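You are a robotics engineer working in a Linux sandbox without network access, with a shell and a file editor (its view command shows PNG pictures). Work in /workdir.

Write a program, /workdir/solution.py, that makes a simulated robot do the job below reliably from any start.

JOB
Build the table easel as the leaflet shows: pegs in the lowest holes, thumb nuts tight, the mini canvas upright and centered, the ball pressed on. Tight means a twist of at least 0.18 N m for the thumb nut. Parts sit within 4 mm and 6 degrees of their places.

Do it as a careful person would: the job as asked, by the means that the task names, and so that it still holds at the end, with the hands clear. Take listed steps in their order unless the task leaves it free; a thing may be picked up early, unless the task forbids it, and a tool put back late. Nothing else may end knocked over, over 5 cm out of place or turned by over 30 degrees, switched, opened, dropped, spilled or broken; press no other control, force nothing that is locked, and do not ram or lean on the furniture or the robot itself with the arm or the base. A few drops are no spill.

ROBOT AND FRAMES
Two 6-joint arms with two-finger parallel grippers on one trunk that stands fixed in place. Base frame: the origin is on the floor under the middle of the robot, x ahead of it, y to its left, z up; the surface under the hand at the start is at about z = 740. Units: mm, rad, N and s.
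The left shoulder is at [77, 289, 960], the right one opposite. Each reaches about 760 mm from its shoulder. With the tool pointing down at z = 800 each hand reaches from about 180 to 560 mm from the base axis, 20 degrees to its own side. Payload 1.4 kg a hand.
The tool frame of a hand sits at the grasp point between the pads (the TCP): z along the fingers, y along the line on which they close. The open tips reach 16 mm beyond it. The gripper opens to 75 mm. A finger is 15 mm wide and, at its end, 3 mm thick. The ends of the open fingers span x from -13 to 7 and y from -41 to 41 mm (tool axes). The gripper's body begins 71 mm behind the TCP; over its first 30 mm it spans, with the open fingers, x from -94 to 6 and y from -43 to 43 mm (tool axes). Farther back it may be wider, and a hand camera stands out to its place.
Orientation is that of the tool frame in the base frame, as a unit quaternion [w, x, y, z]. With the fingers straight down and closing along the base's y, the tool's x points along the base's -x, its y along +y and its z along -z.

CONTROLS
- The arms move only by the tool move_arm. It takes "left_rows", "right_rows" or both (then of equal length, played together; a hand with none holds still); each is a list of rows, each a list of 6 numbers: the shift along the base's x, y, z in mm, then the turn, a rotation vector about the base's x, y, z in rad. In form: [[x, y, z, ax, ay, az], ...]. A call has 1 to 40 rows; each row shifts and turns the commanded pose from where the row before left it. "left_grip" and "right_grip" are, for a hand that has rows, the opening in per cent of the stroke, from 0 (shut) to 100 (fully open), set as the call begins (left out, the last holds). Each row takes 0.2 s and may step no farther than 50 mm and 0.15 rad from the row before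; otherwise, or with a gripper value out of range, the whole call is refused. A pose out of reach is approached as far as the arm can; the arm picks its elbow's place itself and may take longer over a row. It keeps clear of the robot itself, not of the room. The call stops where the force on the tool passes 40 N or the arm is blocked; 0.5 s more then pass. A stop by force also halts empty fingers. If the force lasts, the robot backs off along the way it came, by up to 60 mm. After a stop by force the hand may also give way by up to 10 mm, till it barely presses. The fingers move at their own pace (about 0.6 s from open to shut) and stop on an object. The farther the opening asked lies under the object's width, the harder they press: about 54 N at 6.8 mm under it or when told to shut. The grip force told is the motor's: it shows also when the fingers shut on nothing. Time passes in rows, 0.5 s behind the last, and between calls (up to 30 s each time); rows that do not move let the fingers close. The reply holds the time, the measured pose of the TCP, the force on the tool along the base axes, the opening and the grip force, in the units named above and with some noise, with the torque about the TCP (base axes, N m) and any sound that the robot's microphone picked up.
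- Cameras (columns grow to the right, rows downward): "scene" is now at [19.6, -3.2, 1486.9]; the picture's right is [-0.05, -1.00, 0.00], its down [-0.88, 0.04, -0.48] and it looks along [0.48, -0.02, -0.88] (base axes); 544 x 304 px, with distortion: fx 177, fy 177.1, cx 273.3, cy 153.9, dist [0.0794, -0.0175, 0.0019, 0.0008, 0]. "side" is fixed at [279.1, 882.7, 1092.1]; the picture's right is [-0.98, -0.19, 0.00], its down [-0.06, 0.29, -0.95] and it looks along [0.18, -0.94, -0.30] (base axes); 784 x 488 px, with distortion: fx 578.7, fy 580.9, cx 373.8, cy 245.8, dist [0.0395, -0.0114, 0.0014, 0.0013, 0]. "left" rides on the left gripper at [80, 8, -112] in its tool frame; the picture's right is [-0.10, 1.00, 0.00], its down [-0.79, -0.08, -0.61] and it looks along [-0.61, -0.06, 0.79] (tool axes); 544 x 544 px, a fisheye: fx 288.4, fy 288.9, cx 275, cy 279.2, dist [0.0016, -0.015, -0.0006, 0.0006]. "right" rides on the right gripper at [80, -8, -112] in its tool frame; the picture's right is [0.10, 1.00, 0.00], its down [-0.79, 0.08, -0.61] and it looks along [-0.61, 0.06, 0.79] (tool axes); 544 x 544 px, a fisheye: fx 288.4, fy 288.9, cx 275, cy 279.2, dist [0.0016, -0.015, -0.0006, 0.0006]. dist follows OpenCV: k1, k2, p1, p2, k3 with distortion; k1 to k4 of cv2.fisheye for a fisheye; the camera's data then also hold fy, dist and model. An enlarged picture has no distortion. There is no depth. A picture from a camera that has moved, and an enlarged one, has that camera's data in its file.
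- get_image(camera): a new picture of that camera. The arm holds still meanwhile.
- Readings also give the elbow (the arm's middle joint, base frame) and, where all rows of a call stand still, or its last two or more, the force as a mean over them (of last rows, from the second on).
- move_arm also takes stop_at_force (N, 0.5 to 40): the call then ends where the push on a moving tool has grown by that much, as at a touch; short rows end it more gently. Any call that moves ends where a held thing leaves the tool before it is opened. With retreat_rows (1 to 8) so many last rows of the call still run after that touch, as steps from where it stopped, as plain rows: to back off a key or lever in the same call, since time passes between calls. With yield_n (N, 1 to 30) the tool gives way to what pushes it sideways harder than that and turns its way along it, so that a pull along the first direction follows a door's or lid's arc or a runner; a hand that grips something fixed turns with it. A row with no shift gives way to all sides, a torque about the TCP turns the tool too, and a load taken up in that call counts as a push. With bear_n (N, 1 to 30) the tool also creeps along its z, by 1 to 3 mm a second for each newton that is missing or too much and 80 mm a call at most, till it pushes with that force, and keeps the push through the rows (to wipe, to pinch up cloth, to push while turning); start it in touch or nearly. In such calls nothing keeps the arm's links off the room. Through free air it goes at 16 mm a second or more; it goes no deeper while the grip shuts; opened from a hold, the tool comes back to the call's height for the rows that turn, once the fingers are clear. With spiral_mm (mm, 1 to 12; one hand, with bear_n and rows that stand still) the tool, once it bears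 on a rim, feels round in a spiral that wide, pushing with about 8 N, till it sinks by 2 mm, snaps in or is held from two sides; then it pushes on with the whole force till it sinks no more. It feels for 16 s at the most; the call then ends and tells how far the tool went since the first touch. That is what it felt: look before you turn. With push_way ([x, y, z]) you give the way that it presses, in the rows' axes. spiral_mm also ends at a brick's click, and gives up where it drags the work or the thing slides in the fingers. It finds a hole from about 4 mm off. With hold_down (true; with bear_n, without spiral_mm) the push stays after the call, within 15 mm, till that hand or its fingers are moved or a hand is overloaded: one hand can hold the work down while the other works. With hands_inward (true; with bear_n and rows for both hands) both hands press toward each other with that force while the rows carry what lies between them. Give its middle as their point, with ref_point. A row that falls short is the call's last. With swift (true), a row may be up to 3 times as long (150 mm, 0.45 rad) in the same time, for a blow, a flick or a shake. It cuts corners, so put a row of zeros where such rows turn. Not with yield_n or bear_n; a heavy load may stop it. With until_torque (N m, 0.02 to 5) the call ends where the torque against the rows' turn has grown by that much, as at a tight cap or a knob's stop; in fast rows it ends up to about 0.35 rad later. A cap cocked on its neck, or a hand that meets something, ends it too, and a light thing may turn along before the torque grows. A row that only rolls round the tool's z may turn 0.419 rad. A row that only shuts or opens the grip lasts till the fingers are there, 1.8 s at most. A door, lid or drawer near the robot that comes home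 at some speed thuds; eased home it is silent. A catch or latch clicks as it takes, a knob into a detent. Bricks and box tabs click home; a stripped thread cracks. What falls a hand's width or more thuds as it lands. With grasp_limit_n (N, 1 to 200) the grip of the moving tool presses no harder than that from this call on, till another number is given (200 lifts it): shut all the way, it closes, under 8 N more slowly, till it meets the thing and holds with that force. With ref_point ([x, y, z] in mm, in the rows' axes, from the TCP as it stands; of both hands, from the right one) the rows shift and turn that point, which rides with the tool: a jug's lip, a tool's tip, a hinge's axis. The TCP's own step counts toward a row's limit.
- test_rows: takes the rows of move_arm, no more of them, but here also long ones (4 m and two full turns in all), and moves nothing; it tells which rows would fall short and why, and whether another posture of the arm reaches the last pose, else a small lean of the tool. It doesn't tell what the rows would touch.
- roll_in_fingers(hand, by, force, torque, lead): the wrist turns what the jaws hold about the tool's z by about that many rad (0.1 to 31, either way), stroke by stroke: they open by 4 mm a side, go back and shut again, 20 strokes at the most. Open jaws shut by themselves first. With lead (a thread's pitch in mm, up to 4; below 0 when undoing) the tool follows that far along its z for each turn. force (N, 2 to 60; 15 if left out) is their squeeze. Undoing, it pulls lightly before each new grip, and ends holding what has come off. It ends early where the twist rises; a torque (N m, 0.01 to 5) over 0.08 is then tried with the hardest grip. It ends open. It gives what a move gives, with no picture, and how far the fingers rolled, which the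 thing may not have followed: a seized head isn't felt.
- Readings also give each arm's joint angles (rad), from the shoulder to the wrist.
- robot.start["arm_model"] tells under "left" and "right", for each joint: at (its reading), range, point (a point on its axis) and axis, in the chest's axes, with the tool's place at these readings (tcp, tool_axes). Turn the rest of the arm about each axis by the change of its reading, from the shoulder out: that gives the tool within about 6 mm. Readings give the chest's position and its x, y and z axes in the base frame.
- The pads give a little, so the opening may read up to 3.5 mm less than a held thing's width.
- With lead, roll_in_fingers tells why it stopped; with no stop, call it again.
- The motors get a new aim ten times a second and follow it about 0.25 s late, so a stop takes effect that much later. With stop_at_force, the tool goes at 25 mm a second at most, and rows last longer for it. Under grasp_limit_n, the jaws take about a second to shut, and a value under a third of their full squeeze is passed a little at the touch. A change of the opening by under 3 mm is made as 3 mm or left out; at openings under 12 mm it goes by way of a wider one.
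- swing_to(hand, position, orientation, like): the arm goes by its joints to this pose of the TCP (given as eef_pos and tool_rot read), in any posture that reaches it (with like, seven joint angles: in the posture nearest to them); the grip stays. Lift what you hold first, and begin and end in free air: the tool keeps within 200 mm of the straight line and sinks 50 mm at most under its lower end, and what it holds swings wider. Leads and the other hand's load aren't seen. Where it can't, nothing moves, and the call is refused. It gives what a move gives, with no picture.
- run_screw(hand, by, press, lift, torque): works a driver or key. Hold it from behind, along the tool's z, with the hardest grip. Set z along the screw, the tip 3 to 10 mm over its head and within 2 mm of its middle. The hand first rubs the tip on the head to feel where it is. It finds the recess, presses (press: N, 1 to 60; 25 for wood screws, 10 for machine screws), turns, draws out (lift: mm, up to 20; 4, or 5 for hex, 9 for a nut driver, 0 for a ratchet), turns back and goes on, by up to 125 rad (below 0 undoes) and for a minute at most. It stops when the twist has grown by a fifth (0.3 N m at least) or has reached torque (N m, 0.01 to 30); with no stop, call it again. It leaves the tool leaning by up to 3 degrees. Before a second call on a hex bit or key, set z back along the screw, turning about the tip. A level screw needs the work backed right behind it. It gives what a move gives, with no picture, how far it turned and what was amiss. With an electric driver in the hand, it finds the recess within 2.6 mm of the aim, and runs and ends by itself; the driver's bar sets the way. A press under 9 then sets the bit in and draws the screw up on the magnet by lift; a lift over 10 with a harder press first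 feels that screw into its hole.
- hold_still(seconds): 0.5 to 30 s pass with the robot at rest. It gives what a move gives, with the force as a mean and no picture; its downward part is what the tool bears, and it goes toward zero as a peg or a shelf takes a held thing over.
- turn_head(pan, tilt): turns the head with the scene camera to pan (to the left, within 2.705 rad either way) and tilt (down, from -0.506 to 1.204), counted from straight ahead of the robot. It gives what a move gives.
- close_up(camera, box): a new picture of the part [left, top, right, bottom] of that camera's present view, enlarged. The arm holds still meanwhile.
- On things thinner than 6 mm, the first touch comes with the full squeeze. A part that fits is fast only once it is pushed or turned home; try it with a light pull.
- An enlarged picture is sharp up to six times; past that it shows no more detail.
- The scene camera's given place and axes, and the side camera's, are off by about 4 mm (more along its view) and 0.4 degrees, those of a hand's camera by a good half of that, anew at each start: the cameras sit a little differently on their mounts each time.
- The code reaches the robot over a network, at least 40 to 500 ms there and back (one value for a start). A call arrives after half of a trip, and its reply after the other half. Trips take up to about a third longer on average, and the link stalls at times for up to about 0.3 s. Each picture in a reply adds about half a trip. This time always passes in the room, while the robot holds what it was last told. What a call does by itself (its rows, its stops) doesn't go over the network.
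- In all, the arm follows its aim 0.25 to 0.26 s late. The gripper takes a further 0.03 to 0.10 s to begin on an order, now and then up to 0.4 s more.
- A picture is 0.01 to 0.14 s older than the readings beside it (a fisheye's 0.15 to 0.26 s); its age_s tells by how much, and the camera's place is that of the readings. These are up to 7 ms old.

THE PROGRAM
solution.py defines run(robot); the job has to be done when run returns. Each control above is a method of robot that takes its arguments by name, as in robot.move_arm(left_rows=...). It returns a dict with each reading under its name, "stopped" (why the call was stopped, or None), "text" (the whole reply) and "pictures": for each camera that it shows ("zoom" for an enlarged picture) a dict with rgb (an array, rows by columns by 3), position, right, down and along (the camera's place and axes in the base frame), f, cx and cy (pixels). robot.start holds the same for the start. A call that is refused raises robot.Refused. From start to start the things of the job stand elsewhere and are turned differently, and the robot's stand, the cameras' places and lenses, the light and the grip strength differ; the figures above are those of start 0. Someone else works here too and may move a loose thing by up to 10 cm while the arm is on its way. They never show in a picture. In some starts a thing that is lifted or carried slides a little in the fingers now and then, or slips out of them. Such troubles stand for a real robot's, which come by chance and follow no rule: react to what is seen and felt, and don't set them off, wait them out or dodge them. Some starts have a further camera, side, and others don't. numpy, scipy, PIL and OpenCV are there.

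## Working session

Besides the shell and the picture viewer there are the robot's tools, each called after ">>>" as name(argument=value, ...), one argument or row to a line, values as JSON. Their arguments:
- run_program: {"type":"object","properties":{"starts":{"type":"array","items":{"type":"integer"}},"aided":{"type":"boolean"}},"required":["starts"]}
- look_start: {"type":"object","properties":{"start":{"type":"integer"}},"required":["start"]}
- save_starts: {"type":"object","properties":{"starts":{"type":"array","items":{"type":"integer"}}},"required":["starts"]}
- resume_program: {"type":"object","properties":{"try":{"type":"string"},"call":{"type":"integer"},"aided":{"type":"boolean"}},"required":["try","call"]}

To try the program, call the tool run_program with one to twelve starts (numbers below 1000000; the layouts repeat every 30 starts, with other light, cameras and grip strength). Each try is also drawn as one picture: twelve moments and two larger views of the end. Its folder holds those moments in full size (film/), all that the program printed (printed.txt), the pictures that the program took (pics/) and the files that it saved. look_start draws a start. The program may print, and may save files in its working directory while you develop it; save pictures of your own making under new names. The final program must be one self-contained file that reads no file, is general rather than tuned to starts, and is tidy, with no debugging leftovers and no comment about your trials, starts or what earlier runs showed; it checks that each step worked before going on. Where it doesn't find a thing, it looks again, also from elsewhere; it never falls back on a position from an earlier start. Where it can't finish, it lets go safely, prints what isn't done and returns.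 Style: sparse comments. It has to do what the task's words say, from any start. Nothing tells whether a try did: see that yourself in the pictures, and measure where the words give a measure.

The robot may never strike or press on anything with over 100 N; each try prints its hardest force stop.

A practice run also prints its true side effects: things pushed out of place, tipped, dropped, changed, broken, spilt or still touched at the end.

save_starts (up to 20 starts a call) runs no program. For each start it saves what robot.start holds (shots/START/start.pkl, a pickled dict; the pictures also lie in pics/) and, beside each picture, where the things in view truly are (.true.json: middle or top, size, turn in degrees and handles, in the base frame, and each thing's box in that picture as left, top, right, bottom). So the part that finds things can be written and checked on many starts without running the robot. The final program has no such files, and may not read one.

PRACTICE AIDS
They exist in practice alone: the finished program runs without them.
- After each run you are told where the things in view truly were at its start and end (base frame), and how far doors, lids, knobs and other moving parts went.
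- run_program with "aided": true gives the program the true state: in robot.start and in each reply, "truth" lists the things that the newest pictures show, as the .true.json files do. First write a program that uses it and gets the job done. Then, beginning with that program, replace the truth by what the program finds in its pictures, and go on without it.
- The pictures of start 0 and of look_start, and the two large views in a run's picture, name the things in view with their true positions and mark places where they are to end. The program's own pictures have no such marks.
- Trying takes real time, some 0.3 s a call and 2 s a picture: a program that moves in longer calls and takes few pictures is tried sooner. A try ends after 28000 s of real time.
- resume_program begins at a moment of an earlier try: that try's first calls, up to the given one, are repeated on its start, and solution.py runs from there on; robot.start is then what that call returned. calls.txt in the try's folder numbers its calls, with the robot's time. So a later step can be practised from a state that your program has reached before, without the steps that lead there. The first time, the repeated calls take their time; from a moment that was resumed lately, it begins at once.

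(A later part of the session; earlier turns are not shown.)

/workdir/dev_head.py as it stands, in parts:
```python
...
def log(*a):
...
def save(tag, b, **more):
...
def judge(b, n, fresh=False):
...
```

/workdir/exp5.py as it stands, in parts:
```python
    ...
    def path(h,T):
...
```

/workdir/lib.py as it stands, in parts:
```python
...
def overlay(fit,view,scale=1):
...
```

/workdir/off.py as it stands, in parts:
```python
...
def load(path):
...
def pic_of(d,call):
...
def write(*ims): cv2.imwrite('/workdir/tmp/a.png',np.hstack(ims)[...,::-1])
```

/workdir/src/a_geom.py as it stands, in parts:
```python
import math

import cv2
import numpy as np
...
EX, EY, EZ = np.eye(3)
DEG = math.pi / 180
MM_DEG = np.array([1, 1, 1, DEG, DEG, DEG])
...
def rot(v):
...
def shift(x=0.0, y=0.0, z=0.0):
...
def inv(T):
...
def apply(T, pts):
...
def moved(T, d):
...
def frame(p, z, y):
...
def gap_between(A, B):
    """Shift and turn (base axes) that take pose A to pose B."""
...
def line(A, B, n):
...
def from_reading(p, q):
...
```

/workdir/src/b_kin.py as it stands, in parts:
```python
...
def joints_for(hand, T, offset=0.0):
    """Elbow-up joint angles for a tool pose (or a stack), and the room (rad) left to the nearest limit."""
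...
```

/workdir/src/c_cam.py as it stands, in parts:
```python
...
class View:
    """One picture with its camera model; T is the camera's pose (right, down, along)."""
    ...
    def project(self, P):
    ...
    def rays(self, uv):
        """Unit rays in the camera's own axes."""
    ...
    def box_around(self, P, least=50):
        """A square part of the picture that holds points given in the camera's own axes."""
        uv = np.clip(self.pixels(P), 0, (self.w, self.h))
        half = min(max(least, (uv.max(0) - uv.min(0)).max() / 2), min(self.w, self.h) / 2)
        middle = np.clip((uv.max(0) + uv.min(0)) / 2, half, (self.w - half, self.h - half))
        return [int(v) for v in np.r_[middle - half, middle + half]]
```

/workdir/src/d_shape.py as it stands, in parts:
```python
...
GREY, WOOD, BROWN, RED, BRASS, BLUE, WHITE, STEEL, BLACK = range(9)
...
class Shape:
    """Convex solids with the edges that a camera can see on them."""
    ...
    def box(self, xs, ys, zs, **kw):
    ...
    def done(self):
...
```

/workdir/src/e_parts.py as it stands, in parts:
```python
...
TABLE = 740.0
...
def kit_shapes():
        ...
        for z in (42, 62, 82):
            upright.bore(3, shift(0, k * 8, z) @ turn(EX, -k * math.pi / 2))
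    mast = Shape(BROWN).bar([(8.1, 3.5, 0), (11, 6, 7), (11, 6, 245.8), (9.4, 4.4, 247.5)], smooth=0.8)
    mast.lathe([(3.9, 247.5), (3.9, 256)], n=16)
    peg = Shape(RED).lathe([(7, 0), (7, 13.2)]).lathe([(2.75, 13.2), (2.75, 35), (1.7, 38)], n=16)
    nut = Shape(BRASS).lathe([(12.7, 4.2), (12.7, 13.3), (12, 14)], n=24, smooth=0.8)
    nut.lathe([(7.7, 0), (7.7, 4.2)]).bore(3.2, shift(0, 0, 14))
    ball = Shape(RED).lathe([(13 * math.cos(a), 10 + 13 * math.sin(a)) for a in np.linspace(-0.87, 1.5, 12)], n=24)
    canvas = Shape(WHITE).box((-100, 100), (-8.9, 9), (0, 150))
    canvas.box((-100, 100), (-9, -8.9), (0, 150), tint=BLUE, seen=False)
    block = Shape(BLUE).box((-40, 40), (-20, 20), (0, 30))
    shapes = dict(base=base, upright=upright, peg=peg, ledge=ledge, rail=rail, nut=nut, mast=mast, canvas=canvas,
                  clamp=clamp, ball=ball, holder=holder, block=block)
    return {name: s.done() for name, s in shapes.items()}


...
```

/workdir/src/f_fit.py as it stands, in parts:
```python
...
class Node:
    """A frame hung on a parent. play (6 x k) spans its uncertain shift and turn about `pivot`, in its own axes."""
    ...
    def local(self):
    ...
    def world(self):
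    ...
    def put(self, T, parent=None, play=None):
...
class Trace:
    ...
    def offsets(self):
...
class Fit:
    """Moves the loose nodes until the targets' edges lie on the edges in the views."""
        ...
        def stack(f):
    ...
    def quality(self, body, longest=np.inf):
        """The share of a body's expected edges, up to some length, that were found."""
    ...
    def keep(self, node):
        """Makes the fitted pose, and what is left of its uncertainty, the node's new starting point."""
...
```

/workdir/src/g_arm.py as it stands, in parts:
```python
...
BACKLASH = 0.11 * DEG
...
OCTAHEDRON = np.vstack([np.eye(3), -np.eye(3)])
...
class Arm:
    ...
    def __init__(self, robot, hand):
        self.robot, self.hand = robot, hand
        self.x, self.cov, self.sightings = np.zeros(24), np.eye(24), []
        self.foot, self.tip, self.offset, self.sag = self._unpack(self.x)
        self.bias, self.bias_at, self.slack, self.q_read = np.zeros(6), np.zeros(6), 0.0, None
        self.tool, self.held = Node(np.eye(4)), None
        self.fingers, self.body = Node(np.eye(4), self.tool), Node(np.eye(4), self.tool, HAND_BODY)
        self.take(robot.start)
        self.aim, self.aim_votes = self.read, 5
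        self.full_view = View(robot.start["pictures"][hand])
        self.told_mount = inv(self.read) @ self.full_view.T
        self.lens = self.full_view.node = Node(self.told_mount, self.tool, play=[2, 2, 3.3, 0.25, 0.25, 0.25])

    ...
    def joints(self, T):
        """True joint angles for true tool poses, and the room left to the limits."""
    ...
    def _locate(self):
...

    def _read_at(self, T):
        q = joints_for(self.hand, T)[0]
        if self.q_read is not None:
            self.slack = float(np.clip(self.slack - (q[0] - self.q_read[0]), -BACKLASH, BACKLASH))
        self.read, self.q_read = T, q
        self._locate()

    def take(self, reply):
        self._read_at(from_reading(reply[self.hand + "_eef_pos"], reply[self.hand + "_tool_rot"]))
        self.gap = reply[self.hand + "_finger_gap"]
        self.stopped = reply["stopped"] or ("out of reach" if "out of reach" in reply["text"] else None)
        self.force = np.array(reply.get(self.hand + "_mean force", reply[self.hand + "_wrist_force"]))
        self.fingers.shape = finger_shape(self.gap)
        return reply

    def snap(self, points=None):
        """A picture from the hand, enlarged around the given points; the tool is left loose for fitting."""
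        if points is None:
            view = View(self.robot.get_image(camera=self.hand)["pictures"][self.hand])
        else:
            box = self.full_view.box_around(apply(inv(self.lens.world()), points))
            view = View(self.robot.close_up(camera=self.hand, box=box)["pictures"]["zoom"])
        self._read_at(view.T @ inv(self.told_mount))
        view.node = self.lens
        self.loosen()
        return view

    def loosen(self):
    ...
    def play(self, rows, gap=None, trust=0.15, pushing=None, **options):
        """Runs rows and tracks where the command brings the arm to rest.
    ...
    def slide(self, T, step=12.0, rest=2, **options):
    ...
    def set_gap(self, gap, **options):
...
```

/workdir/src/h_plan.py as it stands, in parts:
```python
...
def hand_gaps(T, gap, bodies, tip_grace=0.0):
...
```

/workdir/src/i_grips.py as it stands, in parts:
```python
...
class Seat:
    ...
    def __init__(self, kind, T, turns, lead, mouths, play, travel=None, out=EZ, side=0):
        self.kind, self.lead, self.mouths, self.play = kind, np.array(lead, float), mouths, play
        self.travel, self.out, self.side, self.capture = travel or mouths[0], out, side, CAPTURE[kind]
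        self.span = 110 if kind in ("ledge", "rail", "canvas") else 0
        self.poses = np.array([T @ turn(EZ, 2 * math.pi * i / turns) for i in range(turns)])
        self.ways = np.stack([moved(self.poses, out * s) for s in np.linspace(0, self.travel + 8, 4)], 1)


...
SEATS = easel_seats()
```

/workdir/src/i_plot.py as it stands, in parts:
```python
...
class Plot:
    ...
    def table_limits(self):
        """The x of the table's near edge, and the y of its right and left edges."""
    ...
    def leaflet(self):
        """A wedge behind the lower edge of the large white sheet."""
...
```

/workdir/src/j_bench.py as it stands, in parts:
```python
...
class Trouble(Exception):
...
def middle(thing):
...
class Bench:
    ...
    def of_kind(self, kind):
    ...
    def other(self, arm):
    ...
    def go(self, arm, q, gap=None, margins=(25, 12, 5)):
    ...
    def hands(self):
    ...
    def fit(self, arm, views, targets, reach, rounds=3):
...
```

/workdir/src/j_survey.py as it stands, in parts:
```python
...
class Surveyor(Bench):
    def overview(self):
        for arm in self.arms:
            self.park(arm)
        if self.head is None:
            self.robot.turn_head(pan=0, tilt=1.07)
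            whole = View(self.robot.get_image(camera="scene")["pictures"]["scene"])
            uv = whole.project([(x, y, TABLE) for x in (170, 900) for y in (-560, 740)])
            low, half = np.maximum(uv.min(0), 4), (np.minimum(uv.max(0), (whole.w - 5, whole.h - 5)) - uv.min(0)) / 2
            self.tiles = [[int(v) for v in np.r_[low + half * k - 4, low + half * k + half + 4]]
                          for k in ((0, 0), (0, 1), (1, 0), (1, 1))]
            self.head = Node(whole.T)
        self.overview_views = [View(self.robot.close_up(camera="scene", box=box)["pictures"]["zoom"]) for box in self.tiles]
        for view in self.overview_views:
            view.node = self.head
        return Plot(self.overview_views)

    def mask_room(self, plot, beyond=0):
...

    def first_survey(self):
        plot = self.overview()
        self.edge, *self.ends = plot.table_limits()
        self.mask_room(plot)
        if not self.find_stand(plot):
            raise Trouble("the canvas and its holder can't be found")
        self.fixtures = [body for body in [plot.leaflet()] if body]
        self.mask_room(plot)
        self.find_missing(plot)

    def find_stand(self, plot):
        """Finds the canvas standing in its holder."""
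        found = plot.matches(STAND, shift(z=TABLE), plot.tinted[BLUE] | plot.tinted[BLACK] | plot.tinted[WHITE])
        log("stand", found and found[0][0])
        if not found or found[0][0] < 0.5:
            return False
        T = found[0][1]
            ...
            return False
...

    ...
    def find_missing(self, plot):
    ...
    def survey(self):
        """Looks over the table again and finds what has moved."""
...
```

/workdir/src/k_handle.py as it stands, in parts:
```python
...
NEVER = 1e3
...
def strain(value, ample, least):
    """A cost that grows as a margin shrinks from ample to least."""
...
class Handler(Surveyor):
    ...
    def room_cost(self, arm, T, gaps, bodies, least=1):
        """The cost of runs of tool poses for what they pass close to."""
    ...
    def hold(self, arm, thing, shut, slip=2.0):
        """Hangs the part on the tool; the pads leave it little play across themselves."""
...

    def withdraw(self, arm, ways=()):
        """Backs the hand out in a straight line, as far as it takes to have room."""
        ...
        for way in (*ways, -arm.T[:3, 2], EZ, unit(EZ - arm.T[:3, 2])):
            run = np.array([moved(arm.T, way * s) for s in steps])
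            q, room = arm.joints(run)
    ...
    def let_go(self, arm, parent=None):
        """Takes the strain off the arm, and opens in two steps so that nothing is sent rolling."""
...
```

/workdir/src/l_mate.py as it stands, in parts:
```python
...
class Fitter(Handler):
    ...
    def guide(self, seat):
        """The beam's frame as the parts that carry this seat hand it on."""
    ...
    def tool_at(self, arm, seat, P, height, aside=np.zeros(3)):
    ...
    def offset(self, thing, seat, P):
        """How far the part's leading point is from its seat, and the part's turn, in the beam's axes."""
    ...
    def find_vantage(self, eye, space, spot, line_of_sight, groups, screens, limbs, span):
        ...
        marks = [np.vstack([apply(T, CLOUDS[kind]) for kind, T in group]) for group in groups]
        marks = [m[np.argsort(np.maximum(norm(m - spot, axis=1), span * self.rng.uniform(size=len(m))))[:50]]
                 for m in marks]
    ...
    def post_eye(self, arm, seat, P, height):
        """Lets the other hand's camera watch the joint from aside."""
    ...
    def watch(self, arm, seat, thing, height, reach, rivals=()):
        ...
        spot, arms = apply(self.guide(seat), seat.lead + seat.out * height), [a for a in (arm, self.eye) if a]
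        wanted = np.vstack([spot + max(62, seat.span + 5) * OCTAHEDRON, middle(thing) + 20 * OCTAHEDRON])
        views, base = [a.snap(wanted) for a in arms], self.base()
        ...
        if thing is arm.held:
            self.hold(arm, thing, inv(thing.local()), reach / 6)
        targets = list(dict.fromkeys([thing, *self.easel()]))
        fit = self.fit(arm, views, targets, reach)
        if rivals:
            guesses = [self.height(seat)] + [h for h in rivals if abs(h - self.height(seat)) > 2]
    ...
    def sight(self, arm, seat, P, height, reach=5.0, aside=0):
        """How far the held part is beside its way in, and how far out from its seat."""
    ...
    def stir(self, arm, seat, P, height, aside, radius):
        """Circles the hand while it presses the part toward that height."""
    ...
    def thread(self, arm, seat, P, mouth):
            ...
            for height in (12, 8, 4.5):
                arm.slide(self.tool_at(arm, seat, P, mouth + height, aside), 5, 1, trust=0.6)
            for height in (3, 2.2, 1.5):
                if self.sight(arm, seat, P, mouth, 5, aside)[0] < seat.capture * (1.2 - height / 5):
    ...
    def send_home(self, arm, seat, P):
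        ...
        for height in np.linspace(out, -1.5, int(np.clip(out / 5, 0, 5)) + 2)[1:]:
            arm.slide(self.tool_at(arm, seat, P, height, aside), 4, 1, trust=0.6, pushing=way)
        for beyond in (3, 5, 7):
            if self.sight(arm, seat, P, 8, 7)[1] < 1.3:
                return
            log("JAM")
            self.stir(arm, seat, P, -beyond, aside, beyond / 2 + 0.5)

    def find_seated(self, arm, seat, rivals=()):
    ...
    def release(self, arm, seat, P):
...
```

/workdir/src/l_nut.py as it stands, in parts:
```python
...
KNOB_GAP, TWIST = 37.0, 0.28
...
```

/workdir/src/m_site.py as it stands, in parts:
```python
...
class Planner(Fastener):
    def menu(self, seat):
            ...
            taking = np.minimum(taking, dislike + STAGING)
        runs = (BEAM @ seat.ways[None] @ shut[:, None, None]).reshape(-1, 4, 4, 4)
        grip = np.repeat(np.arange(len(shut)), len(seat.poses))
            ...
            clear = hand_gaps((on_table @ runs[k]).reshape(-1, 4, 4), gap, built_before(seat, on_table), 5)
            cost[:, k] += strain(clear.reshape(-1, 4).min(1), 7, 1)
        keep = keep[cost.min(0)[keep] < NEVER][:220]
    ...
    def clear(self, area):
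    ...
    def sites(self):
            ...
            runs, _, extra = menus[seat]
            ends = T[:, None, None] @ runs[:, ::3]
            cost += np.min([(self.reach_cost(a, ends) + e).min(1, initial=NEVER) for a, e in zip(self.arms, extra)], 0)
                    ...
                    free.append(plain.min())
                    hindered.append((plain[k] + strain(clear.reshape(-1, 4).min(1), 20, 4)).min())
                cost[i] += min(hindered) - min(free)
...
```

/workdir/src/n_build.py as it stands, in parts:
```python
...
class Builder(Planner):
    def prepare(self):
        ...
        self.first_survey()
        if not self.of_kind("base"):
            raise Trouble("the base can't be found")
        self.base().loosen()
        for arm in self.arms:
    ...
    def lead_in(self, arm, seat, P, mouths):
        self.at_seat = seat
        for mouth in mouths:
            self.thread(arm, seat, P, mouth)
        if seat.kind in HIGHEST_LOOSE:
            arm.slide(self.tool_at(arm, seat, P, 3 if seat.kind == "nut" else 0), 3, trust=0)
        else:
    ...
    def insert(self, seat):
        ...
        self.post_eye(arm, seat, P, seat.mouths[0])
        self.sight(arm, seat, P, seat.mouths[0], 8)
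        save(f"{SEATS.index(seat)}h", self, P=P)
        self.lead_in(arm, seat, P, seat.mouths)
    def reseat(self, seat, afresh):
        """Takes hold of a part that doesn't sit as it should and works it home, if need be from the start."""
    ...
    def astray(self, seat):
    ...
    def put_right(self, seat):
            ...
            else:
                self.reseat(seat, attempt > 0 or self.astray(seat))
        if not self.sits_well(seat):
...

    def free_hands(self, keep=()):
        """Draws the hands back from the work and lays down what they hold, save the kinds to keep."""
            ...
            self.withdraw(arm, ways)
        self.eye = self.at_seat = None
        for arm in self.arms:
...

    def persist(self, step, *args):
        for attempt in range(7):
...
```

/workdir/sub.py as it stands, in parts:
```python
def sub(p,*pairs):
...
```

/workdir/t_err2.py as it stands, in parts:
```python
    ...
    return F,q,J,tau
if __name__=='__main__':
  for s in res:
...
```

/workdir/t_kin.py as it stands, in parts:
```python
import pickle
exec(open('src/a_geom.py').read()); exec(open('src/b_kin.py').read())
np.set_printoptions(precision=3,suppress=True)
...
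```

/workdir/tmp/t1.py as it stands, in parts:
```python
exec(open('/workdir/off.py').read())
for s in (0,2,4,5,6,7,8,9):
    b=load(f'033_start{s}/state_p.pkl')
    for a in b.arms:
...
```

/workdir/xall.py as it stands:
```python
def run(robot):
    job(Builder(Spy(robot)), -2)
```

View /workdir/tmp/a.png

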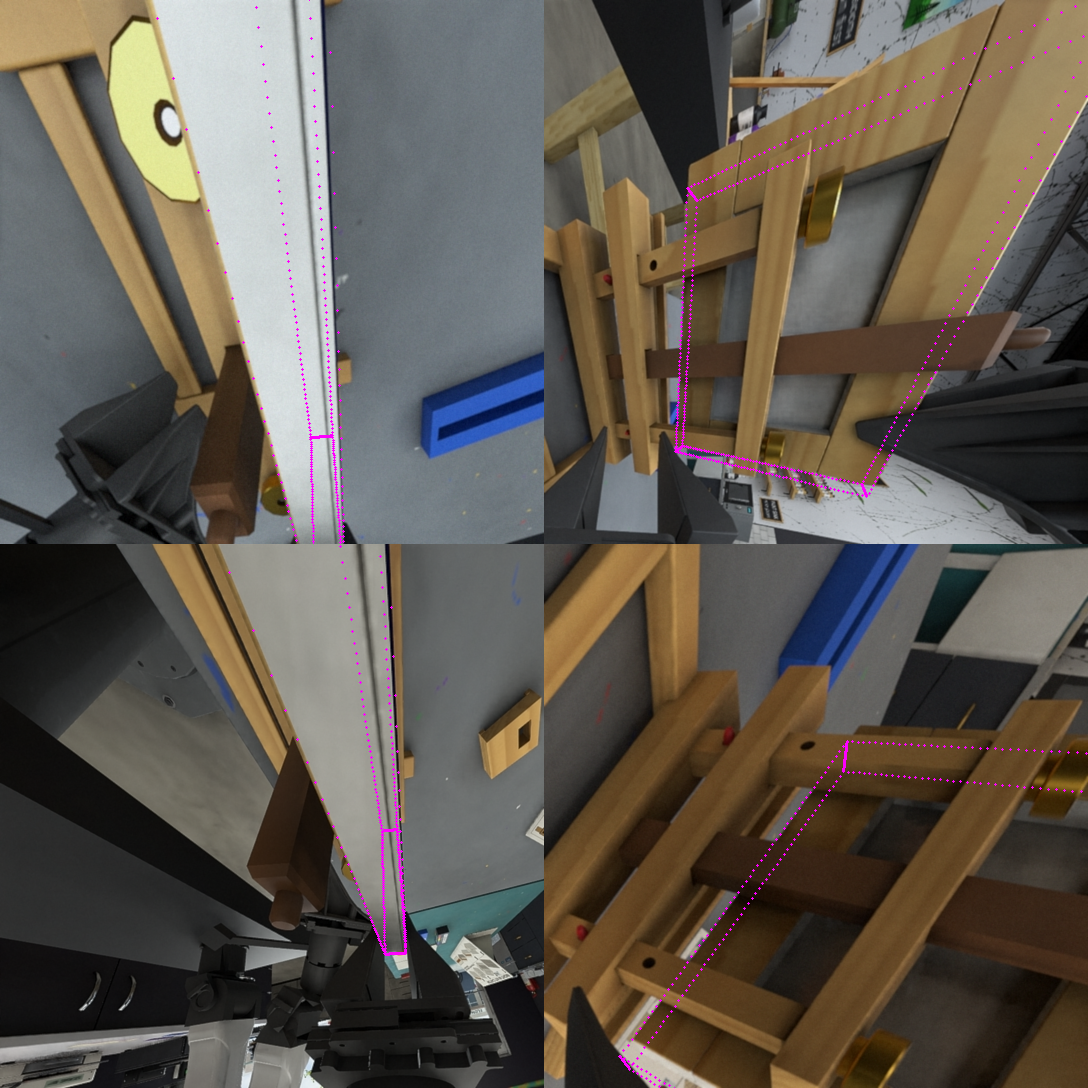

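```bash
cd /workdir && cat lib.py | head -30; cat > tmp/t2.py <<'E'
exec(open('/workdir/off.py').read())
def mk(w,floor=-6):
    c = Shape(WHITE).box((-100, 100), (-8.9, floor), (0, 150))
    c.box((-100, 100), (-9, -8.9), (0, 150), tint=BLUE, seen=False)
    for k in (-1,1):
        c.box((k*99.9,k*(100-w)),(floor,9),(0.1,149.9),tint=WOOD).box((k*99.9,k*100),(floor,8.9),(0,150),seen=False)
        c.box((w-100,100-w),(floor,9),(75+k*74.9,75+k*(75-w)),tint=WOOD).box((-100,100),(floor,8.9),(75+k*74.9,75+k*75),seen=False)
    return c.done()
def ov(fit,view):
    im=view.rgb.copy()
    for t in fit.traces:
        if t.view is view:
            for p,h in zip(t.uv+t.offsets()[:,None]*t.across,t.hit): cv2.circle(im,tuple(int(round(c*16)) for c in p),14,(0,255,0) if h>.3 else (255,0,255),-1,cv2.LINE_AA,4)
    return im
if __name__=='__main__':
  ims=[]
  for s,call in ((2,620),(0,601)):
    b=load(f'033_start{s}/state_9h.pkl')
    arm=[a for a in b.arms if a.held][0]; eye=b.other(arm); th=arm.held
    v=pic_of(f'033_start{s}',call); v.node=Node(eye.lens.world())
    T0=th.world()@shift(10)
    for w in (24,25,26,27,28,30):
        n=Node(T0,shape=mk(w)); n.put(T0,play=[5,1.5,2,.7,2,.7])
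        others=[t for t in b.things if t is not th]+b.hands()
        Fit([v],[n],others,8,2); f=Fit([v],[n],others,3,2)
        print(s,w,round(f.quality(n),2),n.play@n.x/MM_DEG)
        if w==26: ims.append(ov(f,v))
  write(*ims)
E
python tmp/t2.py
```

```text
import glob,pickle,json,time,sys,os
for _f in sorted(glob.glob('/workdir/src/[a-y]_*.py')): exec(compile(open(_f).read(),_f,'exec'))
np.set_printoptions(precision=2,suppress=True,linewidth=170)
NAMES={'easel base':'base','easel upright':'upright','ledge peg':'peg','canvas ledge':'ledge','cross rail':'rail','thumb nut':'nut','easel mast':'mast','mini canvas':'canvas','canvas clamp':'clamp','mast ball':'ball','canvas holder':'holder','peg holder':'block'}
def truth_pose(t):
    T=pose(t['centre'],rot(EZ*t['yaw']*DEG)@rot(EX*t['tilt']*DEG))
    if t['name']=='mini canvas': return T@turn(EX,-math.pi/2)@shift(0,0,-75)
    if t['name']=='ledge peg': T=T@turn(EX,math.pi)
    return T@shift(0,0,-t['size'][2]/2)
def overlay(fit,view,scale=1):
    im=cv2.resize(view.rgb,None,fx=scale,fy=scale,interpolation=cv2.INTER_CUBIC)
    for t in fit.traces:
        if t.view is not view: continue
        uv=t.uv+t.offsets()[:,None]*t.across
        for p,h in zip((uv+.5)*scale-.5,t.hit):
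            cv2.circle(im,tuple(int(round(c*16)) for c in p),14,(0,255,0) if h>.3 else (255,0,255),-1,cv2.LINE_AA,4)
    return im
def layout(s):
    out={}
    for f in glob.glob(f'/workdir/shots/{s}/pics/*.true.json'):
        for t in json.load(open(f))['things']:
            if t['name'] in NAMES: out[(t['name'],tuple(t['centre']))]=t
    return list(out.values())
2 24 0.47 [-0.38  0.8   0.5   0.25 -0.03  0.45]
2 25 0.55 [-0.49  0.89  0.55  0.39  0.    0.43]
2 26 0.6 [ 0.16  0.63  0.51  0.03 -0.11  0.05]
2 27 0.62 [-0.21  0.61  0.52  0.13 -0.09  0.37]
2 28 0.7 [-0.02  0.62 -0.26 -0.04 -0.12  0.1 ]
2 30 0.59 [-0.29  0.92  0.48  0.23 -0.07  0.28]
0 24 0.57 [-0.07  0.14  0.41  0.9  -0.04  0.03]
0 25 0.54 [-0.07  0.03  0.33  0.85 -0.1   0.09]
0 26 0.71 [-0.76  2.29  1.82  1.09  0.26 -0.91]
0 27 0.67 [ 0.07 -0.24  0.19  0.86 -0.08  0.17]
0 28 0.64 [ 1.08 -3.37 -1.97 -0.23 -0.87  1.85]
0 30 0.53 [ 0.34 -1.82 -0.66  0.74 -0.48  0.92]
```

View /workdir/tmp/a.png

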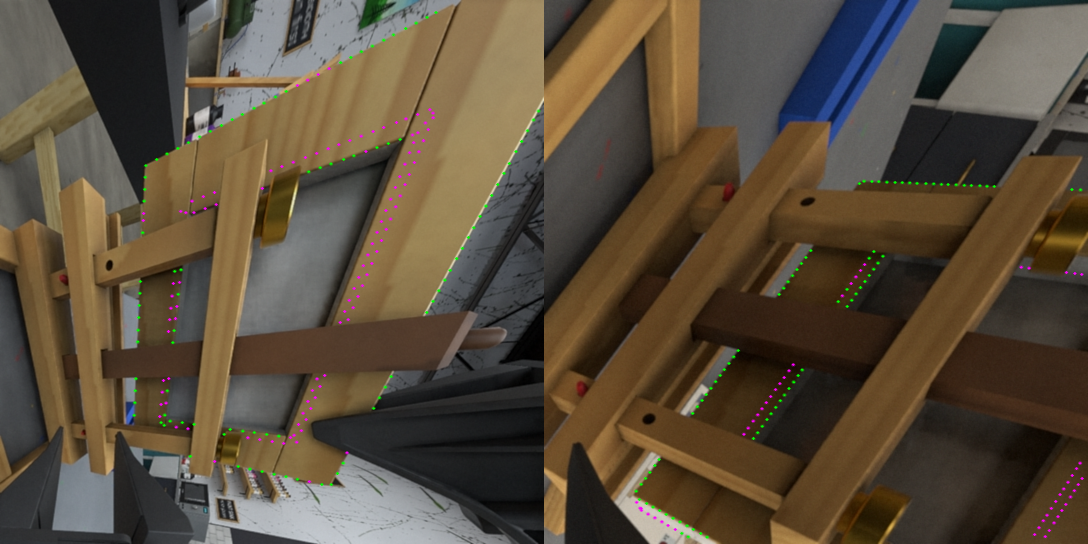

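```bash
cd /workdir && cat > tmp/t2.py <<'E'
exec(open('/workdir/off.py').read())
def mk(w,h):
    c = Shape(WHITE).box((-100, 100), (-8.9, 8.9), (0, 150)).box((w-100,100-w),(9,9.05),(h,150-h))
    c.box((-100, 100), (-9, -8.9), (0, 150), tint=BLUE, seen=False).box((-100, 100), (8.9,9), (0, 150), tint=WOOD, seen=False)
    return c.done()
ims=[]
for s,call in ((2,620),(0,601)):
    b=load(f'033_start{s}/state_9h.pkl')
    arm=[a for a in b.arms if a.held][0]; eye=b.other(arm); th=arm.held
    v=pic_of(f'033_start{s}',call); v.node=Node(eye.lens.world())
    T0=th.world()@shift(10)
    for w,h in ((28,28),(29,29),(30,30),(31,31),(32,32),(34,34)):
        n=Node(T0,shape=mk(w,h)); n.put(T0,play=[5,1.5,2,.7,2,.7])
        others=[t for t in b.things if t is not th]+b.hands()
        Fit([v],[n],others,8,2); f=Fit([v],[n],others,3,2)
        print(s,w,round(f.quality(n),2),n.play@n.x/MM_DEG)
        if w==30: ims.append(overlay(f,v))
write(*ims)
E
python tmp/t2.py
```

```text
2 28 0.55 [-0.34  0.72  0.49  0.3  -0.01  0.41]
2 29 0.56 [-0.29  0.7   0.51  0.31 -0.02  0.37]
2 30 0.6 [-0.31  0.63  0.55  0.35 -0.    0.45]
2 31 0.83 [ 0.11 -0.38  0.16  0.37 -0.01  0.53]
2 32 0.77 [-0.28  0.79  0.55  0.39 -0.    0.3 ]
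2 34 0.66 [-0.23  0.67  0.39  0.04 -0.06  0.3 ]
0 28 0.61 [ 0.23 -0.57  0.04  0.79 -0.18  0.33]
0 29 0.61 [ 0.02  0.22  0.55  0.99  0.01 -0.09]
0 30 0.67 [ 0.91 -3.   -1.28  0.45 -0.71  1.44]
0 31 0.79 [-0.44  1.7   1.51  1.4   0.33 -0.83]
0 32 0.85 [ 0.16 -0.16  0.1   0.71 -0.08  0.16]
0 34 0.63 [-0.52  2.08  1.63  1.35  0.41 -0.98]
```

View /workdir/tmp/a.png

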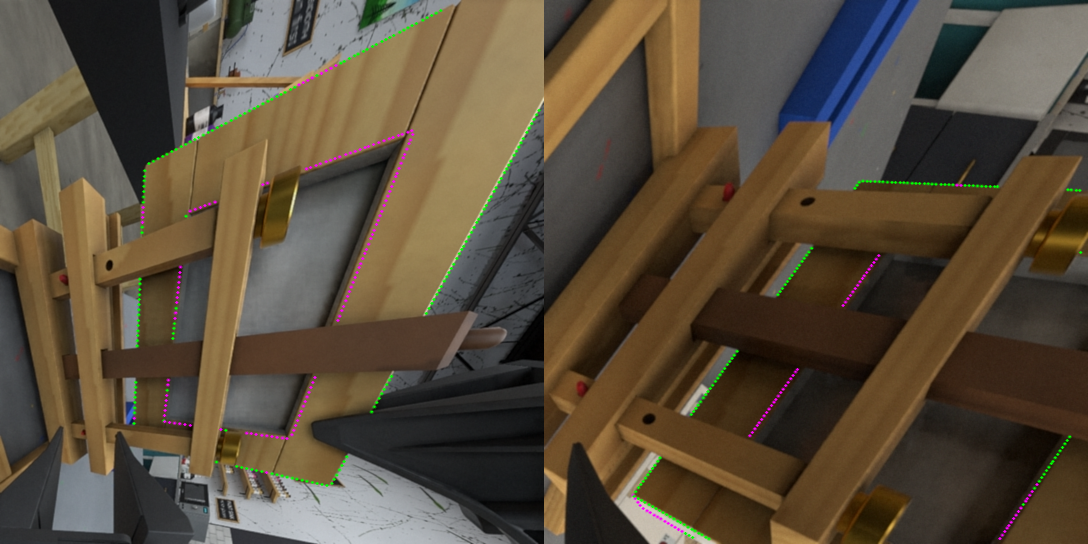

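```bash
cd /workdir && cat > tmp/t2.py <<'E'
exec(open('/workdir/off.py').read())
ims=[]
for s,call in ((2,620),(0,601)):
    b=load(f'033_start{s}/state_9h.pkl')
    arm=[a for a in b.arms if a.held][0]; th=arm.held
    v=pic_of(f'033_start{s}',call-2); v.node=arm.lens; arm.tool.loosen()
    th.put(th.local()@shift(10),arm.tool,[0,.5,1,1,2,1])
    f=Fit([v],[th],b.hands(),3,3); print(f.quality(th),th.play@th.x/MM_DEG,v.f)
    t=f.traces[0]; r=(t.at-t.offsets()[:,None]); r=np.take_along_axis(r,np.abs(r).argmin(1)[:,None],1)[:,0]/t.scale
    for e in np.unique(t.edge): k=t.edge==e; print(th.shape.verts[th.shape.edges[e]].tolist(),k.sum(),np.percentile(r[k],[20,50,80]),t.hit[k].mean())
    ims.append(overlay(f,v))
write(*ims)
E
python tmp/t2.py
```

```text
Traceback (most recent call last):
  File "/workdir/tmp/t2.py", line 6, in <module>
    v=pic_of(f'033_start{s}',call-2); v.node=arm.lens; arm.tool.loosen()
  File "<string>", line 17, in pic_of
KeyError: 618
```

View /workdir/tmp/a.png

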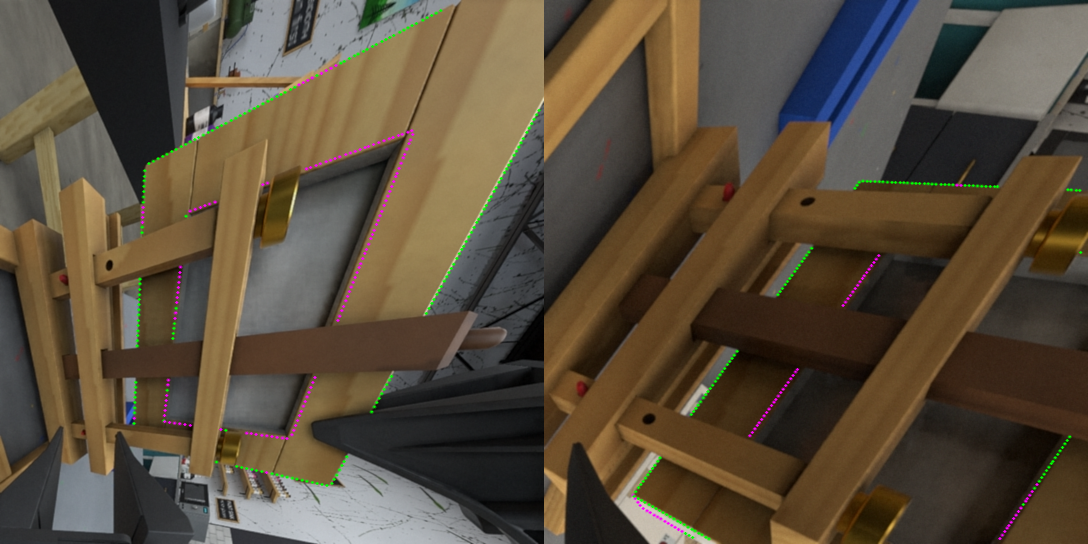

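```bash
cd /workdir && sed -n 612,620p runs/033_start2/calls.txt | cut -c1-90; sed -n 594,601p runs/033_start0/calls.txt | cut -c1-90; sed -i 's/call-2)/call-3)/' tmp/t2.py; python tmp/t2.py
```

```text
612 1516.4 s move_arm
613 1518.4 s move_arm
614 1518.5 s close_up
615 1527.4 s move_arm
616 1532.2 s move_arm
617 1532.3 s close_up
618 1537.9 s move_arm
619 1538.0 s close_up
620 1538.2 s close_up
594 1381.6 s move_arm
595 1381.7 s close_up
596 1390.6 s move_arm
597 1392.8 s move_arm
598 1392.9 s close_up
599 1402.0 s move_arm
600 1402.1 s close_up
601 1402.3 s close_up
0.9722108828086158 [ 0.    0.05 -1.73 -0.52  1.36  0.19] [126.8 126.8]
[[100.0, -8.9, 150.0], [-100.0, -8.9, 150.0]] 97 [-0.03  0.03  0.11] 0.7756821730091433
[[-100.0, 9.0, 150.0], [-100.0, -8.9, 150.0]] 5 [-0.2  -0.06  0.04] 0.7669690243524663
[[-100.0, 9.0, 150.0], [100.0, 9.0, 150.0]] 98 [-0.18  0.04  0.22] 0.7429232725576659
0.9148728115942926 [ 0.    0.05 -0.12 -0.33 -0.77  0.22] [126.8 126.8]
[[100.0, -8.9, 150.0], [-100.0, -8.9, 150.0]] 86 [-0.05  0.03  0.15] 0.7790311976881362
[[-100.0, 9.0, 150.0], [-100.0, -8.9, 150.0]] 6 [-0.23  0.73  1.42] 0.3664328645609694
[[-100.0, 9.0, 150.0], [100.0, 9.0, 150.0]] 93 [-0.12  0.04  0.2 ] 0.6344231340794335
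```

```bash
cd /workdir && cat > tmp/e1.py <<'E'
import sys; sys.path.insert(0,'/workdir')
from sub import sub
sub('src/c_cam.py',
('''        """A square part of the picture that holds points given in the camera's own axes."""''',
 '''        """A square part of the picture that holds points (camera axes), if it is worth enlarging."""'''),
('''        return [int(v) for v in np.r_[middle - half, middle + half]]''',
 '''        rays = self.rays(middle + half * np.array([(-1, -1), (-1, 1), (1, -1), (1, 1)]))
        if np.ptp(rays[:, :2] / rays[:, 2:], axis=0).max() < 2.2:
            return [int(v) for v in np.r_[middle - half, middle + half]]
        return None'''))
sub('src/g_arm.py',
(('''        if points is None:
            view = View(self.robot.get_image''','''        view.node = self.lens
        self.loosen()'''),
'''        box = points is not None and self.full_view.box_around(apply(inv(self.lens.world()), points))
        if box:
            view = View(self.robot.close_up(camera=self.hand, box=box)["pictures"]["zoom"])
        else:
            view = View(self.robot.get_image(camera=self.hand)["pictures"][self.hand])
'''),
('''    def _read_at(self, T):
        q = joints_for(self.hand, T)[0]
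        if self.q_read is not None:
            self.slack = float(np.clip(self.slack - (q[0] - self.q_read[0]), -BACKLASH, BACKLASH))
        self.read, self.q_read = T, q
        self._locate()

    def take(self, reply):
        self._read_at(from_reading(reply[self.hand + "_eef_pos"], reply[self.hand + "_tool_rot"]))
''','''    def take(self, reply):
        self.read = from_reading(reply[self.hand + "_eef_pos"], reply[self.hand + "_tool_rot"])
        q = joints_for(self.hand, self.read)[0]
        if self.q_read is not None:
            self.slack = float(np.clip(self.slack - (q[0] - self.q_read[0]), -BACKLASH, BACKLASH))
        self.q_read = q
        self._locate()
'''),
('''        self.told_mount = inv(self.read) @ self.full_view.T
        self.lens = self.full_view.node = Node(self.told_mount, self.tool, play=[2, 2, 3.3, 0.25, 0.25, 0.25])''',
'''        self.lens = Node(inv(self.read) @ self.full_view.T, self.tool, play=[2, 2, 3.3, 0.25, 0.25, 0.25])
        self.full_view.node = self.lens'''))
sub('src/e_parts.py',
('''    canvas = Shape(WHITE).box((-100, 100), (-8.9, 9), (0, 150))
    canvas.box((-100, 100), (-9, -8.9), (0, 150), tint=BLUE, seen=False)
''','''    canvas = Shape(WHITE).box((-100, 100), (-8.9, 8.9), (0, 150)).box((-68.5, 68.5), (9, 9.05), (31.5, 118.5))
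    for k, tint in ((-1, BLUE), (1, WOOD)):
        canvas.box((-100, 100), (k * 8.9, k * 9), (0, 150), tint=tint, seen=False)
'''))
sub('src/i_grips.py',
('''        self.ways = np.stack([moved(self.poses, out * s) for s in np.linspace(0, self.travel + 8, 4)], 1)''',
'''        stops = np.linspace(0, self.travel + 8, max(4, int(self.travel / 22) + 1))
        self.ways = np.stack([moved(self.poses, out * s) for s in stops], 1)'''))
sub('src/m_site.py',
('''.reshape(-1, 4, 4, 4)''','''.reshape(-1, *seat.ways.shape[1:])'''),
('''strain(clear.reshape(-1, 4).min(1), 7, 1)''','''strain(clear.reshape(len(k), -1).min(1), 7, 1)'''),
('''runs[:, ::3]''','''runs[:, [0, -1]]'''),
('''strain(clear.reshape(-1, 4).min(1), 20, 4)''','''strain(clear.reshape(len(k), -1).min(1), 20, 4)'''))
sub('src/l_mate.py',
('''span * self.rng.uniform(size=len(m))''','''2 * span * self.rng.uniform(size=len(m))'''),
('''middle(thing) + 20 * OCTAHEDRON])''','''middle(thing) + max(20, seat.span) * OCTAHEDRON])'''),
('''            self.hold(arm, thing, inv(thing.local()), reach / 6)
''','''            self.hold(arm, thing, inv(thing.local()), reach / 6)
            if seat.kind == "canvas" and self.eye:
                thing.loosen(np.c_[thing.play, reach / 2 * np.eye(6)[0]], thing.pivot)
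'''),
('''                arm.slide(self.tool_at(arm, seat, P, mouth + height, aside), 5, 1, trust=0.6)
            for height in (3, 2.2, 1.5):''','''                arm.slide(self.tool_at(arm, seat, P, mouth + height, aside), 5, 1, trust=0.6, stop_at_force=22)
                if arm.stopped and self.sight(arm, seat, P, mouth, 7)[1] > mouth + height + 10:
                    raise Trouble(f"the {seat.kind} sticks on its way")
            for height in (3, 2.2, 1.5):'''),
('''            if self.sight(arm, seat, P, 8, 7)[1] < 1.3:
                return
            log("JAM")
            self.stir(arm, seat, P, -beyond, aside, beyond / 2 + 0.5)
''','''            if self.sight(arm, seat, P, 8, 7)[1] > 1.3:
                log("JAM")
                self.stir(arm, seat, P, -beyond, aside, beyond / 2 + 0.5)
            elif seat.kind == "canvas" and abs(self.offset(arm.held, seat, P)[0]) > 1.2:
                arm.slide(self.tool_at(arm, seat, P, 0), 3, trust=0.6, pushing=way)
            else:
                return
'''),
('''            arm.slide(self.tool_at(arm, seat, P, height, aside), 4, 1, trust=0.6, pushing=way)
''','''            arm.slide(self.tool_at(arm, seat, P, height, aside), 4, 1, trust=0.6, pushing=way, stop_at_force=22)
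            if arm.stopped:
                break
'''))
sub('src/n_build.py',
('''        self.at_seat = seat
        for mouth in mouths:''','''        self.at_seat = seat, P
        for mouth in mouths:'''),
('''        self.sight(arm, seat, P, seat.mouths[0], 8)
''','''        self.sight(arm, seat, P, seat.mouths[0], 14 if seat.kind == "canvas" else 8)
'''),
('''        self.at_seat = seat
        self.post_eye(arm, seat, P, 10)
        out = self.sight(arm, seat, P, 10, 8)[1]
        self.lead_in(arm, seat, P, [m for m in seat.mouths if m < out + 2 or afresh and m == seat.mouths[-1]])
''','''        self.at_seat = seat, P
        self.post_eye(arm, seat, P, 10)
        out = self.sight(arm, seat, P, 10, 8)[1]
        mouths = [m for m in seat.mouths if m < out + 2 or afresh and m == seat.mouths[-1]]
        self.lead_in(arm, seat, P, [] if self.covered(seat) else mouths)

    def covered(self, seat):
        return any(s in self.seated and s.kind != seat.kind for s in SEATS[SEATS.index(seat):])
'''),
('''self.reseat(seat, attempt > 0 or self.astray(seat))''','''self.reseat(seat, attempt > 0 or seat.kind != "canvas" and self.astray(seat))'''),
(('''    def free_hands(self, keep=()):''','''        self.eye = self.at_seat = None'''),
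'''    def back_out(self, arm, seat, P):
        """Draws the held part off the easel; leaves it there if it bears other parts or doesn't come."""
        way, out = self.guide(seat)[:3, :3] @ seat.out, self.offset(arm.held, seat, P)[:3] @ seat.out
        if not self.covered(seat):
            arm.slide(moved(arm.T, way * max(0, seat.travel + 10 - out)), 5, stop_at_force=18)
        if self.covered(seat) or self.offset(arm.held, seat, P)[:3] @ seat.out < seat.mouths[0] - 3:
            self.release(arm, seat, P)
            self.seated[seat].doubted = True

    def free_hands(self, keep=()):
        """Draws the hands back from the work and lays down what they hold, save the kinds to keep."""
        for arm in sorted(self.arms, key=lambda a: a.held is None):
            if arm.held and arm.gap < 2:
                self.things.remove(arm.held)
                arm.held = None
            if arm.held is None and arm.gap < KNOB_GAP - 2:
                arm.set_gap(KNOB_GAP)
            if arm.held and self.at_seat:
                self.back_out(arm, *self.at_seat)
            self.withdraw(arm)
'''))
sub('src/k_handle.py',
(('''    def withdraw(self, arm, ways=()):''','''            run = np.array([moved(arm.T, way * s) for s in steps])'''),
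'''    def withdraw(self, arm):
        """Backs the hand out in a straight line, as far as it takes to have room."""
        space, steps, best = self.space(arm), np.arange(0, 161, 8.0), (-NEVER, None)
        ways = [-arm.T[:3, 2], EZ, EZ - arm.T[:3, 2], *(self.rng.normal(size=(24, 3)) - arm.T[:3, 2])]
        for i, way in enumerate(map(unit, ways)):
            if i > 2 and best[0] > 12:
                break
'''))
E
python tmp/e1.py && cat sub.py && grep -n "def withdraw" -A16 src/k_handle.py && cat > tmp/t3.py <<'E'
exec(open('/workdir/off.py').read())
import glob
f=sorted(glob.glob('/workdir/runs/033_start2/state_t*.pkl'),key=lambda p:int(p.split('_t')[-1][:-4]))[-2]
b=load(f.split('runs/')[1]); self=b
holder, home = self.of_kind("holder")[0], self.holder_home
d = gap_between(holder.world(), home); print(d/MM_DEG, home[:3,3])
way = np.sign(d[:3] @ home[:3, 1]) * EY
A=(20,30,40,48,55,62)
tips = np.array([frame(-41 * way + 14 * EZ, rot(np.cross(way, EZ) * a * DEG) @ -EZ, k * EX) @ shift(z=-16) for a in A for k in (-1, 1)])
above = shift(*(40 * EZ - 15 * way))
runs = np.stack([T @ tips for T in (holder.world() @ above, holder.world() @ shift(*-12 * way), home)], 1)
bodies = [t for t in self.things if t is not holder] + self.fixtures
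arm=b.arms[0]
q,room=arm.joints(runs)
print(np.c_[np.repeat(A,2),room,self.room_cost(arm, runs, np.full(len(runs), 70), bodies),hand_gaps(runs[:, 1], 70, [holder]),q[:,2]])
E
python tmp/t3.py
```

```text
def sub(p,*pairs):
    s=open(p).read()
    for a,b in pairs:
        if isinstance(a,tuple):
            assert s.count(a[0])==1,(p,a[0],s.count(a[0]))
            i=s.index(a[0]); j=s.index(a[1],i+1) if a[1] else len(s)
            s=s[:i]+b+s[j:]
        else:
            assert s.count(a)==1,(p,a,s.count(a))
            s=s.replace(a,b)
    open(p,'w').write(s)
234:    def withdraw(self, arm):
235-        """Backs the hand out in a straight line, as far as it takes to have room."""
236-        space, steps, best = self.space(arm), np.arange(0, 161, 8.0), (-NEVER, None)
237-        ways = [-arm.T[:3, 2], EZ, EZ - arm.T[:3, 2], *(self.rng.normal(size=(24, 3)) - arm.T[:3, 2])]
238-        for i, way in enumerate(map(unit, ways)):
239-            if i > 2 and best[0] > 12:
240-                break
241-            run = np.array([moved(arm.T, way * s) for s in steps])
242-            q, room = arm.joints(run)
243-            clear = space.gaps(q)
244-            fine = np.cumprod((room > 0.02) & (clear > min(2, clear[0] - 1))).astype(bool)
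245-            merit = np.where(fine, np.minimum(clear, 22) - steps / 40 + np.minimum(steps, 32) / 8, -NEVER)
246-            best = max(best, (merit.max(), run[merit.argmax()]), key=lambda b: b[0])
247-        if best[1] is not None:
248-            arm.slide(best[1], 8)
249-
250-    def let_go(self, arm, parent=None):
[157.81  13.69  -0.     0.     0.    -0.6 ] [723.39 390.14 740.  ]
[[  20.      1.06    1.18   -0.43    0.      6.19   -0.13    1.48    0.24    1.07    1.56   -0.07]
 [  20.     -0.95   -0.95   -0.96    0.     11.99   -0.14    1.14    1.03    0.63    1.56    3.06]
 [  30.      1.15    1.13    0.02    0.      9.75   -0.13    1.41    0.41    0.8     1.55   -0.07]
 [  30.     -0.95   -0.95   -0.96    0.     11.04   -0.15    1.04    1.35    0.24    1.55    3.07]
 [  40.      0.93    0.92    0.44    0.     10.37   -0.14    1.12    1.07    0.25    1.54   -0.06]
 [  40.     -0.95   -0.95   -0.97    0.27    5.43   -0.15    1.01    1.56   -0.13    1.54    3.07]
 [  48.      0.77    0.77    0.74    0.      9.8    -0.14    1.04    1.33   -0.07    1.53   -0.06]
 [  48.     -0.96   -0.96   -0.97 1000.    -11.48   -0.15    1.04    1.67   -0.4     1.53    3.07]
 [  55.      0.66    0.67    0.97 1000.      0.3    -0.14    1.01    1.49   -0.32    1.53   -0.06]
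 [  55.     -0.96   -0.96   -0.98 1000.    -25.91   -0.15    1.09    1.73   -0.63    1.52    3.08]
 [  62.      0.56    0.41    0.94 1000.    -18.67   -0.14    1.02    1.61   -0.57    1.52   -0.05]
 [  62.     -0.97   -0.97   -0.98 1000.    -39.76   -0.15    1.17    1.74   -0.85    1.52    3.08]]
```

```bash
cd /workdir && cat > tmp/e2.py <<'E'
import sys; sys.path.insert(0,'/workdir')
from sub import sub
sub('src/k_handle.py',
('''            runs = np.stack([T @ tips for T in (holder.world() @ above, holder.world() @ shift(*-12 * way), home)], 1)
''','''            runs = np.stack([T @ tips for T in (holder.world() @ above, *line(holder.world() @ shift(*-12 * way), home, 3))], 1)
'''))
sub('src/j_survey.py',
('''        if self.head is None:
            self.robot.turn_head(pan=0, tilt=1.07)
            whole = View(self.robot.get_image(camera="scene")["pictures"]["scene"])
            uv = whole.project([(x, y, TABLE) for x in (170, 900) for y in (-560, 740)])
            low, half = np.maximum(uv.min(0), 4), (np.minimum(uv.max(0), (whole.w - 5, whole.h - 5)) - uv.min(0)) / 2
            self.tiles = [[int(v) for v in np.r_[low + half * k - 4, low + half * k + half + 4]]
                          for k in ((0, 0), (0, 1), (1, 0), (1, 1))]
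            self.head = Node(whole.T)
''',''),
('''    def overview(self):
''','''    def aim_head(self, pan):
        self.robot.turn_head(pan=pan, tilt=1.07)
        whole = View(self.robot.get_image(camera="scene")["pictures"]["scene"])
        uv = whole.project([(x, y, TABLE) for x in (170, 900) for y in (-560, 740)])
        low, high = np.maximum(uv.min(0), 4), np.minimum(uv.max(0), (whole.w - 5, whole.h - 5))
        half = (high - low) / 2
        self.tiles = [[int(v) for v in np.r_[low + half * k - 4, low + half * k + half + 4]]
                      for k in ((0, 0), (0, 1), (1, 0), (1, 1))]
        self.head = Node(whole.T)

    def overview(self):
'''),
(('''    def first_survey(self):''','''    def find_stand(self, plot):'''),
'''    def first_survey(self):
        for pan in (0, 0.2, -0.2):
            self.things, self.fixtures = [], []
            self.aim_head(pan)
            plot = self.overview()
            self.edge, *self.ends = plot.table_limits()
            self.mask_room(plot)
            self.find_stand(plot)
            self.fixtures = [body for body in [plot.leaflet()] if body]
            self.mask_room(plot)
            self.find_missing(plot)
            if self.of_kind("base") and self.of_kind("holder"):
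                return
        raise Trouble("the base or the canvas holder can't be found")

'''))
sub('src/n_build.py',
('''        if not self.of_kind("base"):
            raise Trouble("the base can't be found")
''',''),
(('''    def persist(self, step, *args):''',None),
'''    def persist(self, step, attempts):
        for attempt in range(attempts):
            try:
                if attempt:
                    self.free_hands(["canvas"] * (attempt % 3 > 0))
                    self.survey()
                return step()
            except (Trouble, ValueError, self.robot.Refused) as trouble:
                log("TROUBLE", trouble, "" if isinstance(trouble, Trouble) else traceback.format_exc())
                save(f"t{self.robot.calls}", self)
                if attempt == attempts - 1:
                    raise

    def steps(self):
        """What there is to do, and how often each step may be tried."""
        checked = [s for s in SEATS if s.kind in ("canvas", "clamp", "ball")]
        return ([("finding the parts", self.prepare, 1), ("setting the base down", self.make_site, 8)]
                + [(f"fitting the {s.kind}", partial(self.install, s), 8) for s in SEATS]
                + [("putting the canvas holder back", self.restore_holder, 4)]
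                + [(f"checking the {s.kind}", partial(self.check, s), 3) for s in checked])

    def stand_back(self):
        for step in (self.free_hands, *(partial(self.drop_gently, arm) for arm in self.arms),
                     *(partial(self.park, arm) for arm in self.arms)):
            try:
                step()
            except Exception as trouble:
                print(f"While standing back: {trouble}")

    def drop_gently(self, arm):
        """Lowers what is still held till it rests on something, and lets go."""
        if arm.held:
            arm.slide(moved(arm.T, (TABLE - apply(arm.held.world(), arm.held.shape.verts)[:, 2].min()) * EZ), 5,
                      stop_at_force=8)
            self.let_go(arm)
            self.withdraw(arm)


def run(robot):
    builder = Builder(robot)
    steps = builder.steps()
    try:
        while steps:
            builder.persist(*steps[0][1:])
            del steps[0]
    except Exception as trouble:
        print(f"Stopped: {trouble}. Not done: {', '.join(name for name, _, _ in steps)}.")
    else:
        print("The easel is built.")
    builder.stand_back()
'''))
sub('src/a_geom.py',('import math\n','import math\nfrom functools import partial\n'))
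E
python tmp/e2.py && cat > x10.py <<'E'
def job(b, first):
    t0 = time.time()
    try:
        for n, (name, step, attempts) in list(enumerate(b.steps(), -2))[first + 2:]:
            b.persist(step, attempts); save('p' if n == -2 else f'{n + 1}', b)
            log('CLOCK', n, name.split()[-1], round(time.time() - t0), round(time.process_time()), *[judge(b, k).lstrip('abcdefghijklmnopqrstuvwxyz') for k in range(min(n + 1, 12))])
        log('DONE', round(time.time() - t0), round(time.process_time()))
    except Exception:
        log('FAILED', traceback.format_exc())
    b.stand_back()
    log('VERDICT', *[judge(b, n, n == 0) for n in range(12)])
E
./build.sh x10.py xall.py; grep -n "def dismiss_eye" -B1 -A5 src/l_mate.py
```

```text
2666 solution.py
103-
104:    def dismiss_eye(self):
105-        if self.eye:
106-            self.park(self.eye)
107-        self.eye = None
108-
109-    def watch(self, arm, seat, thing, height, reach, rivals=()):
```

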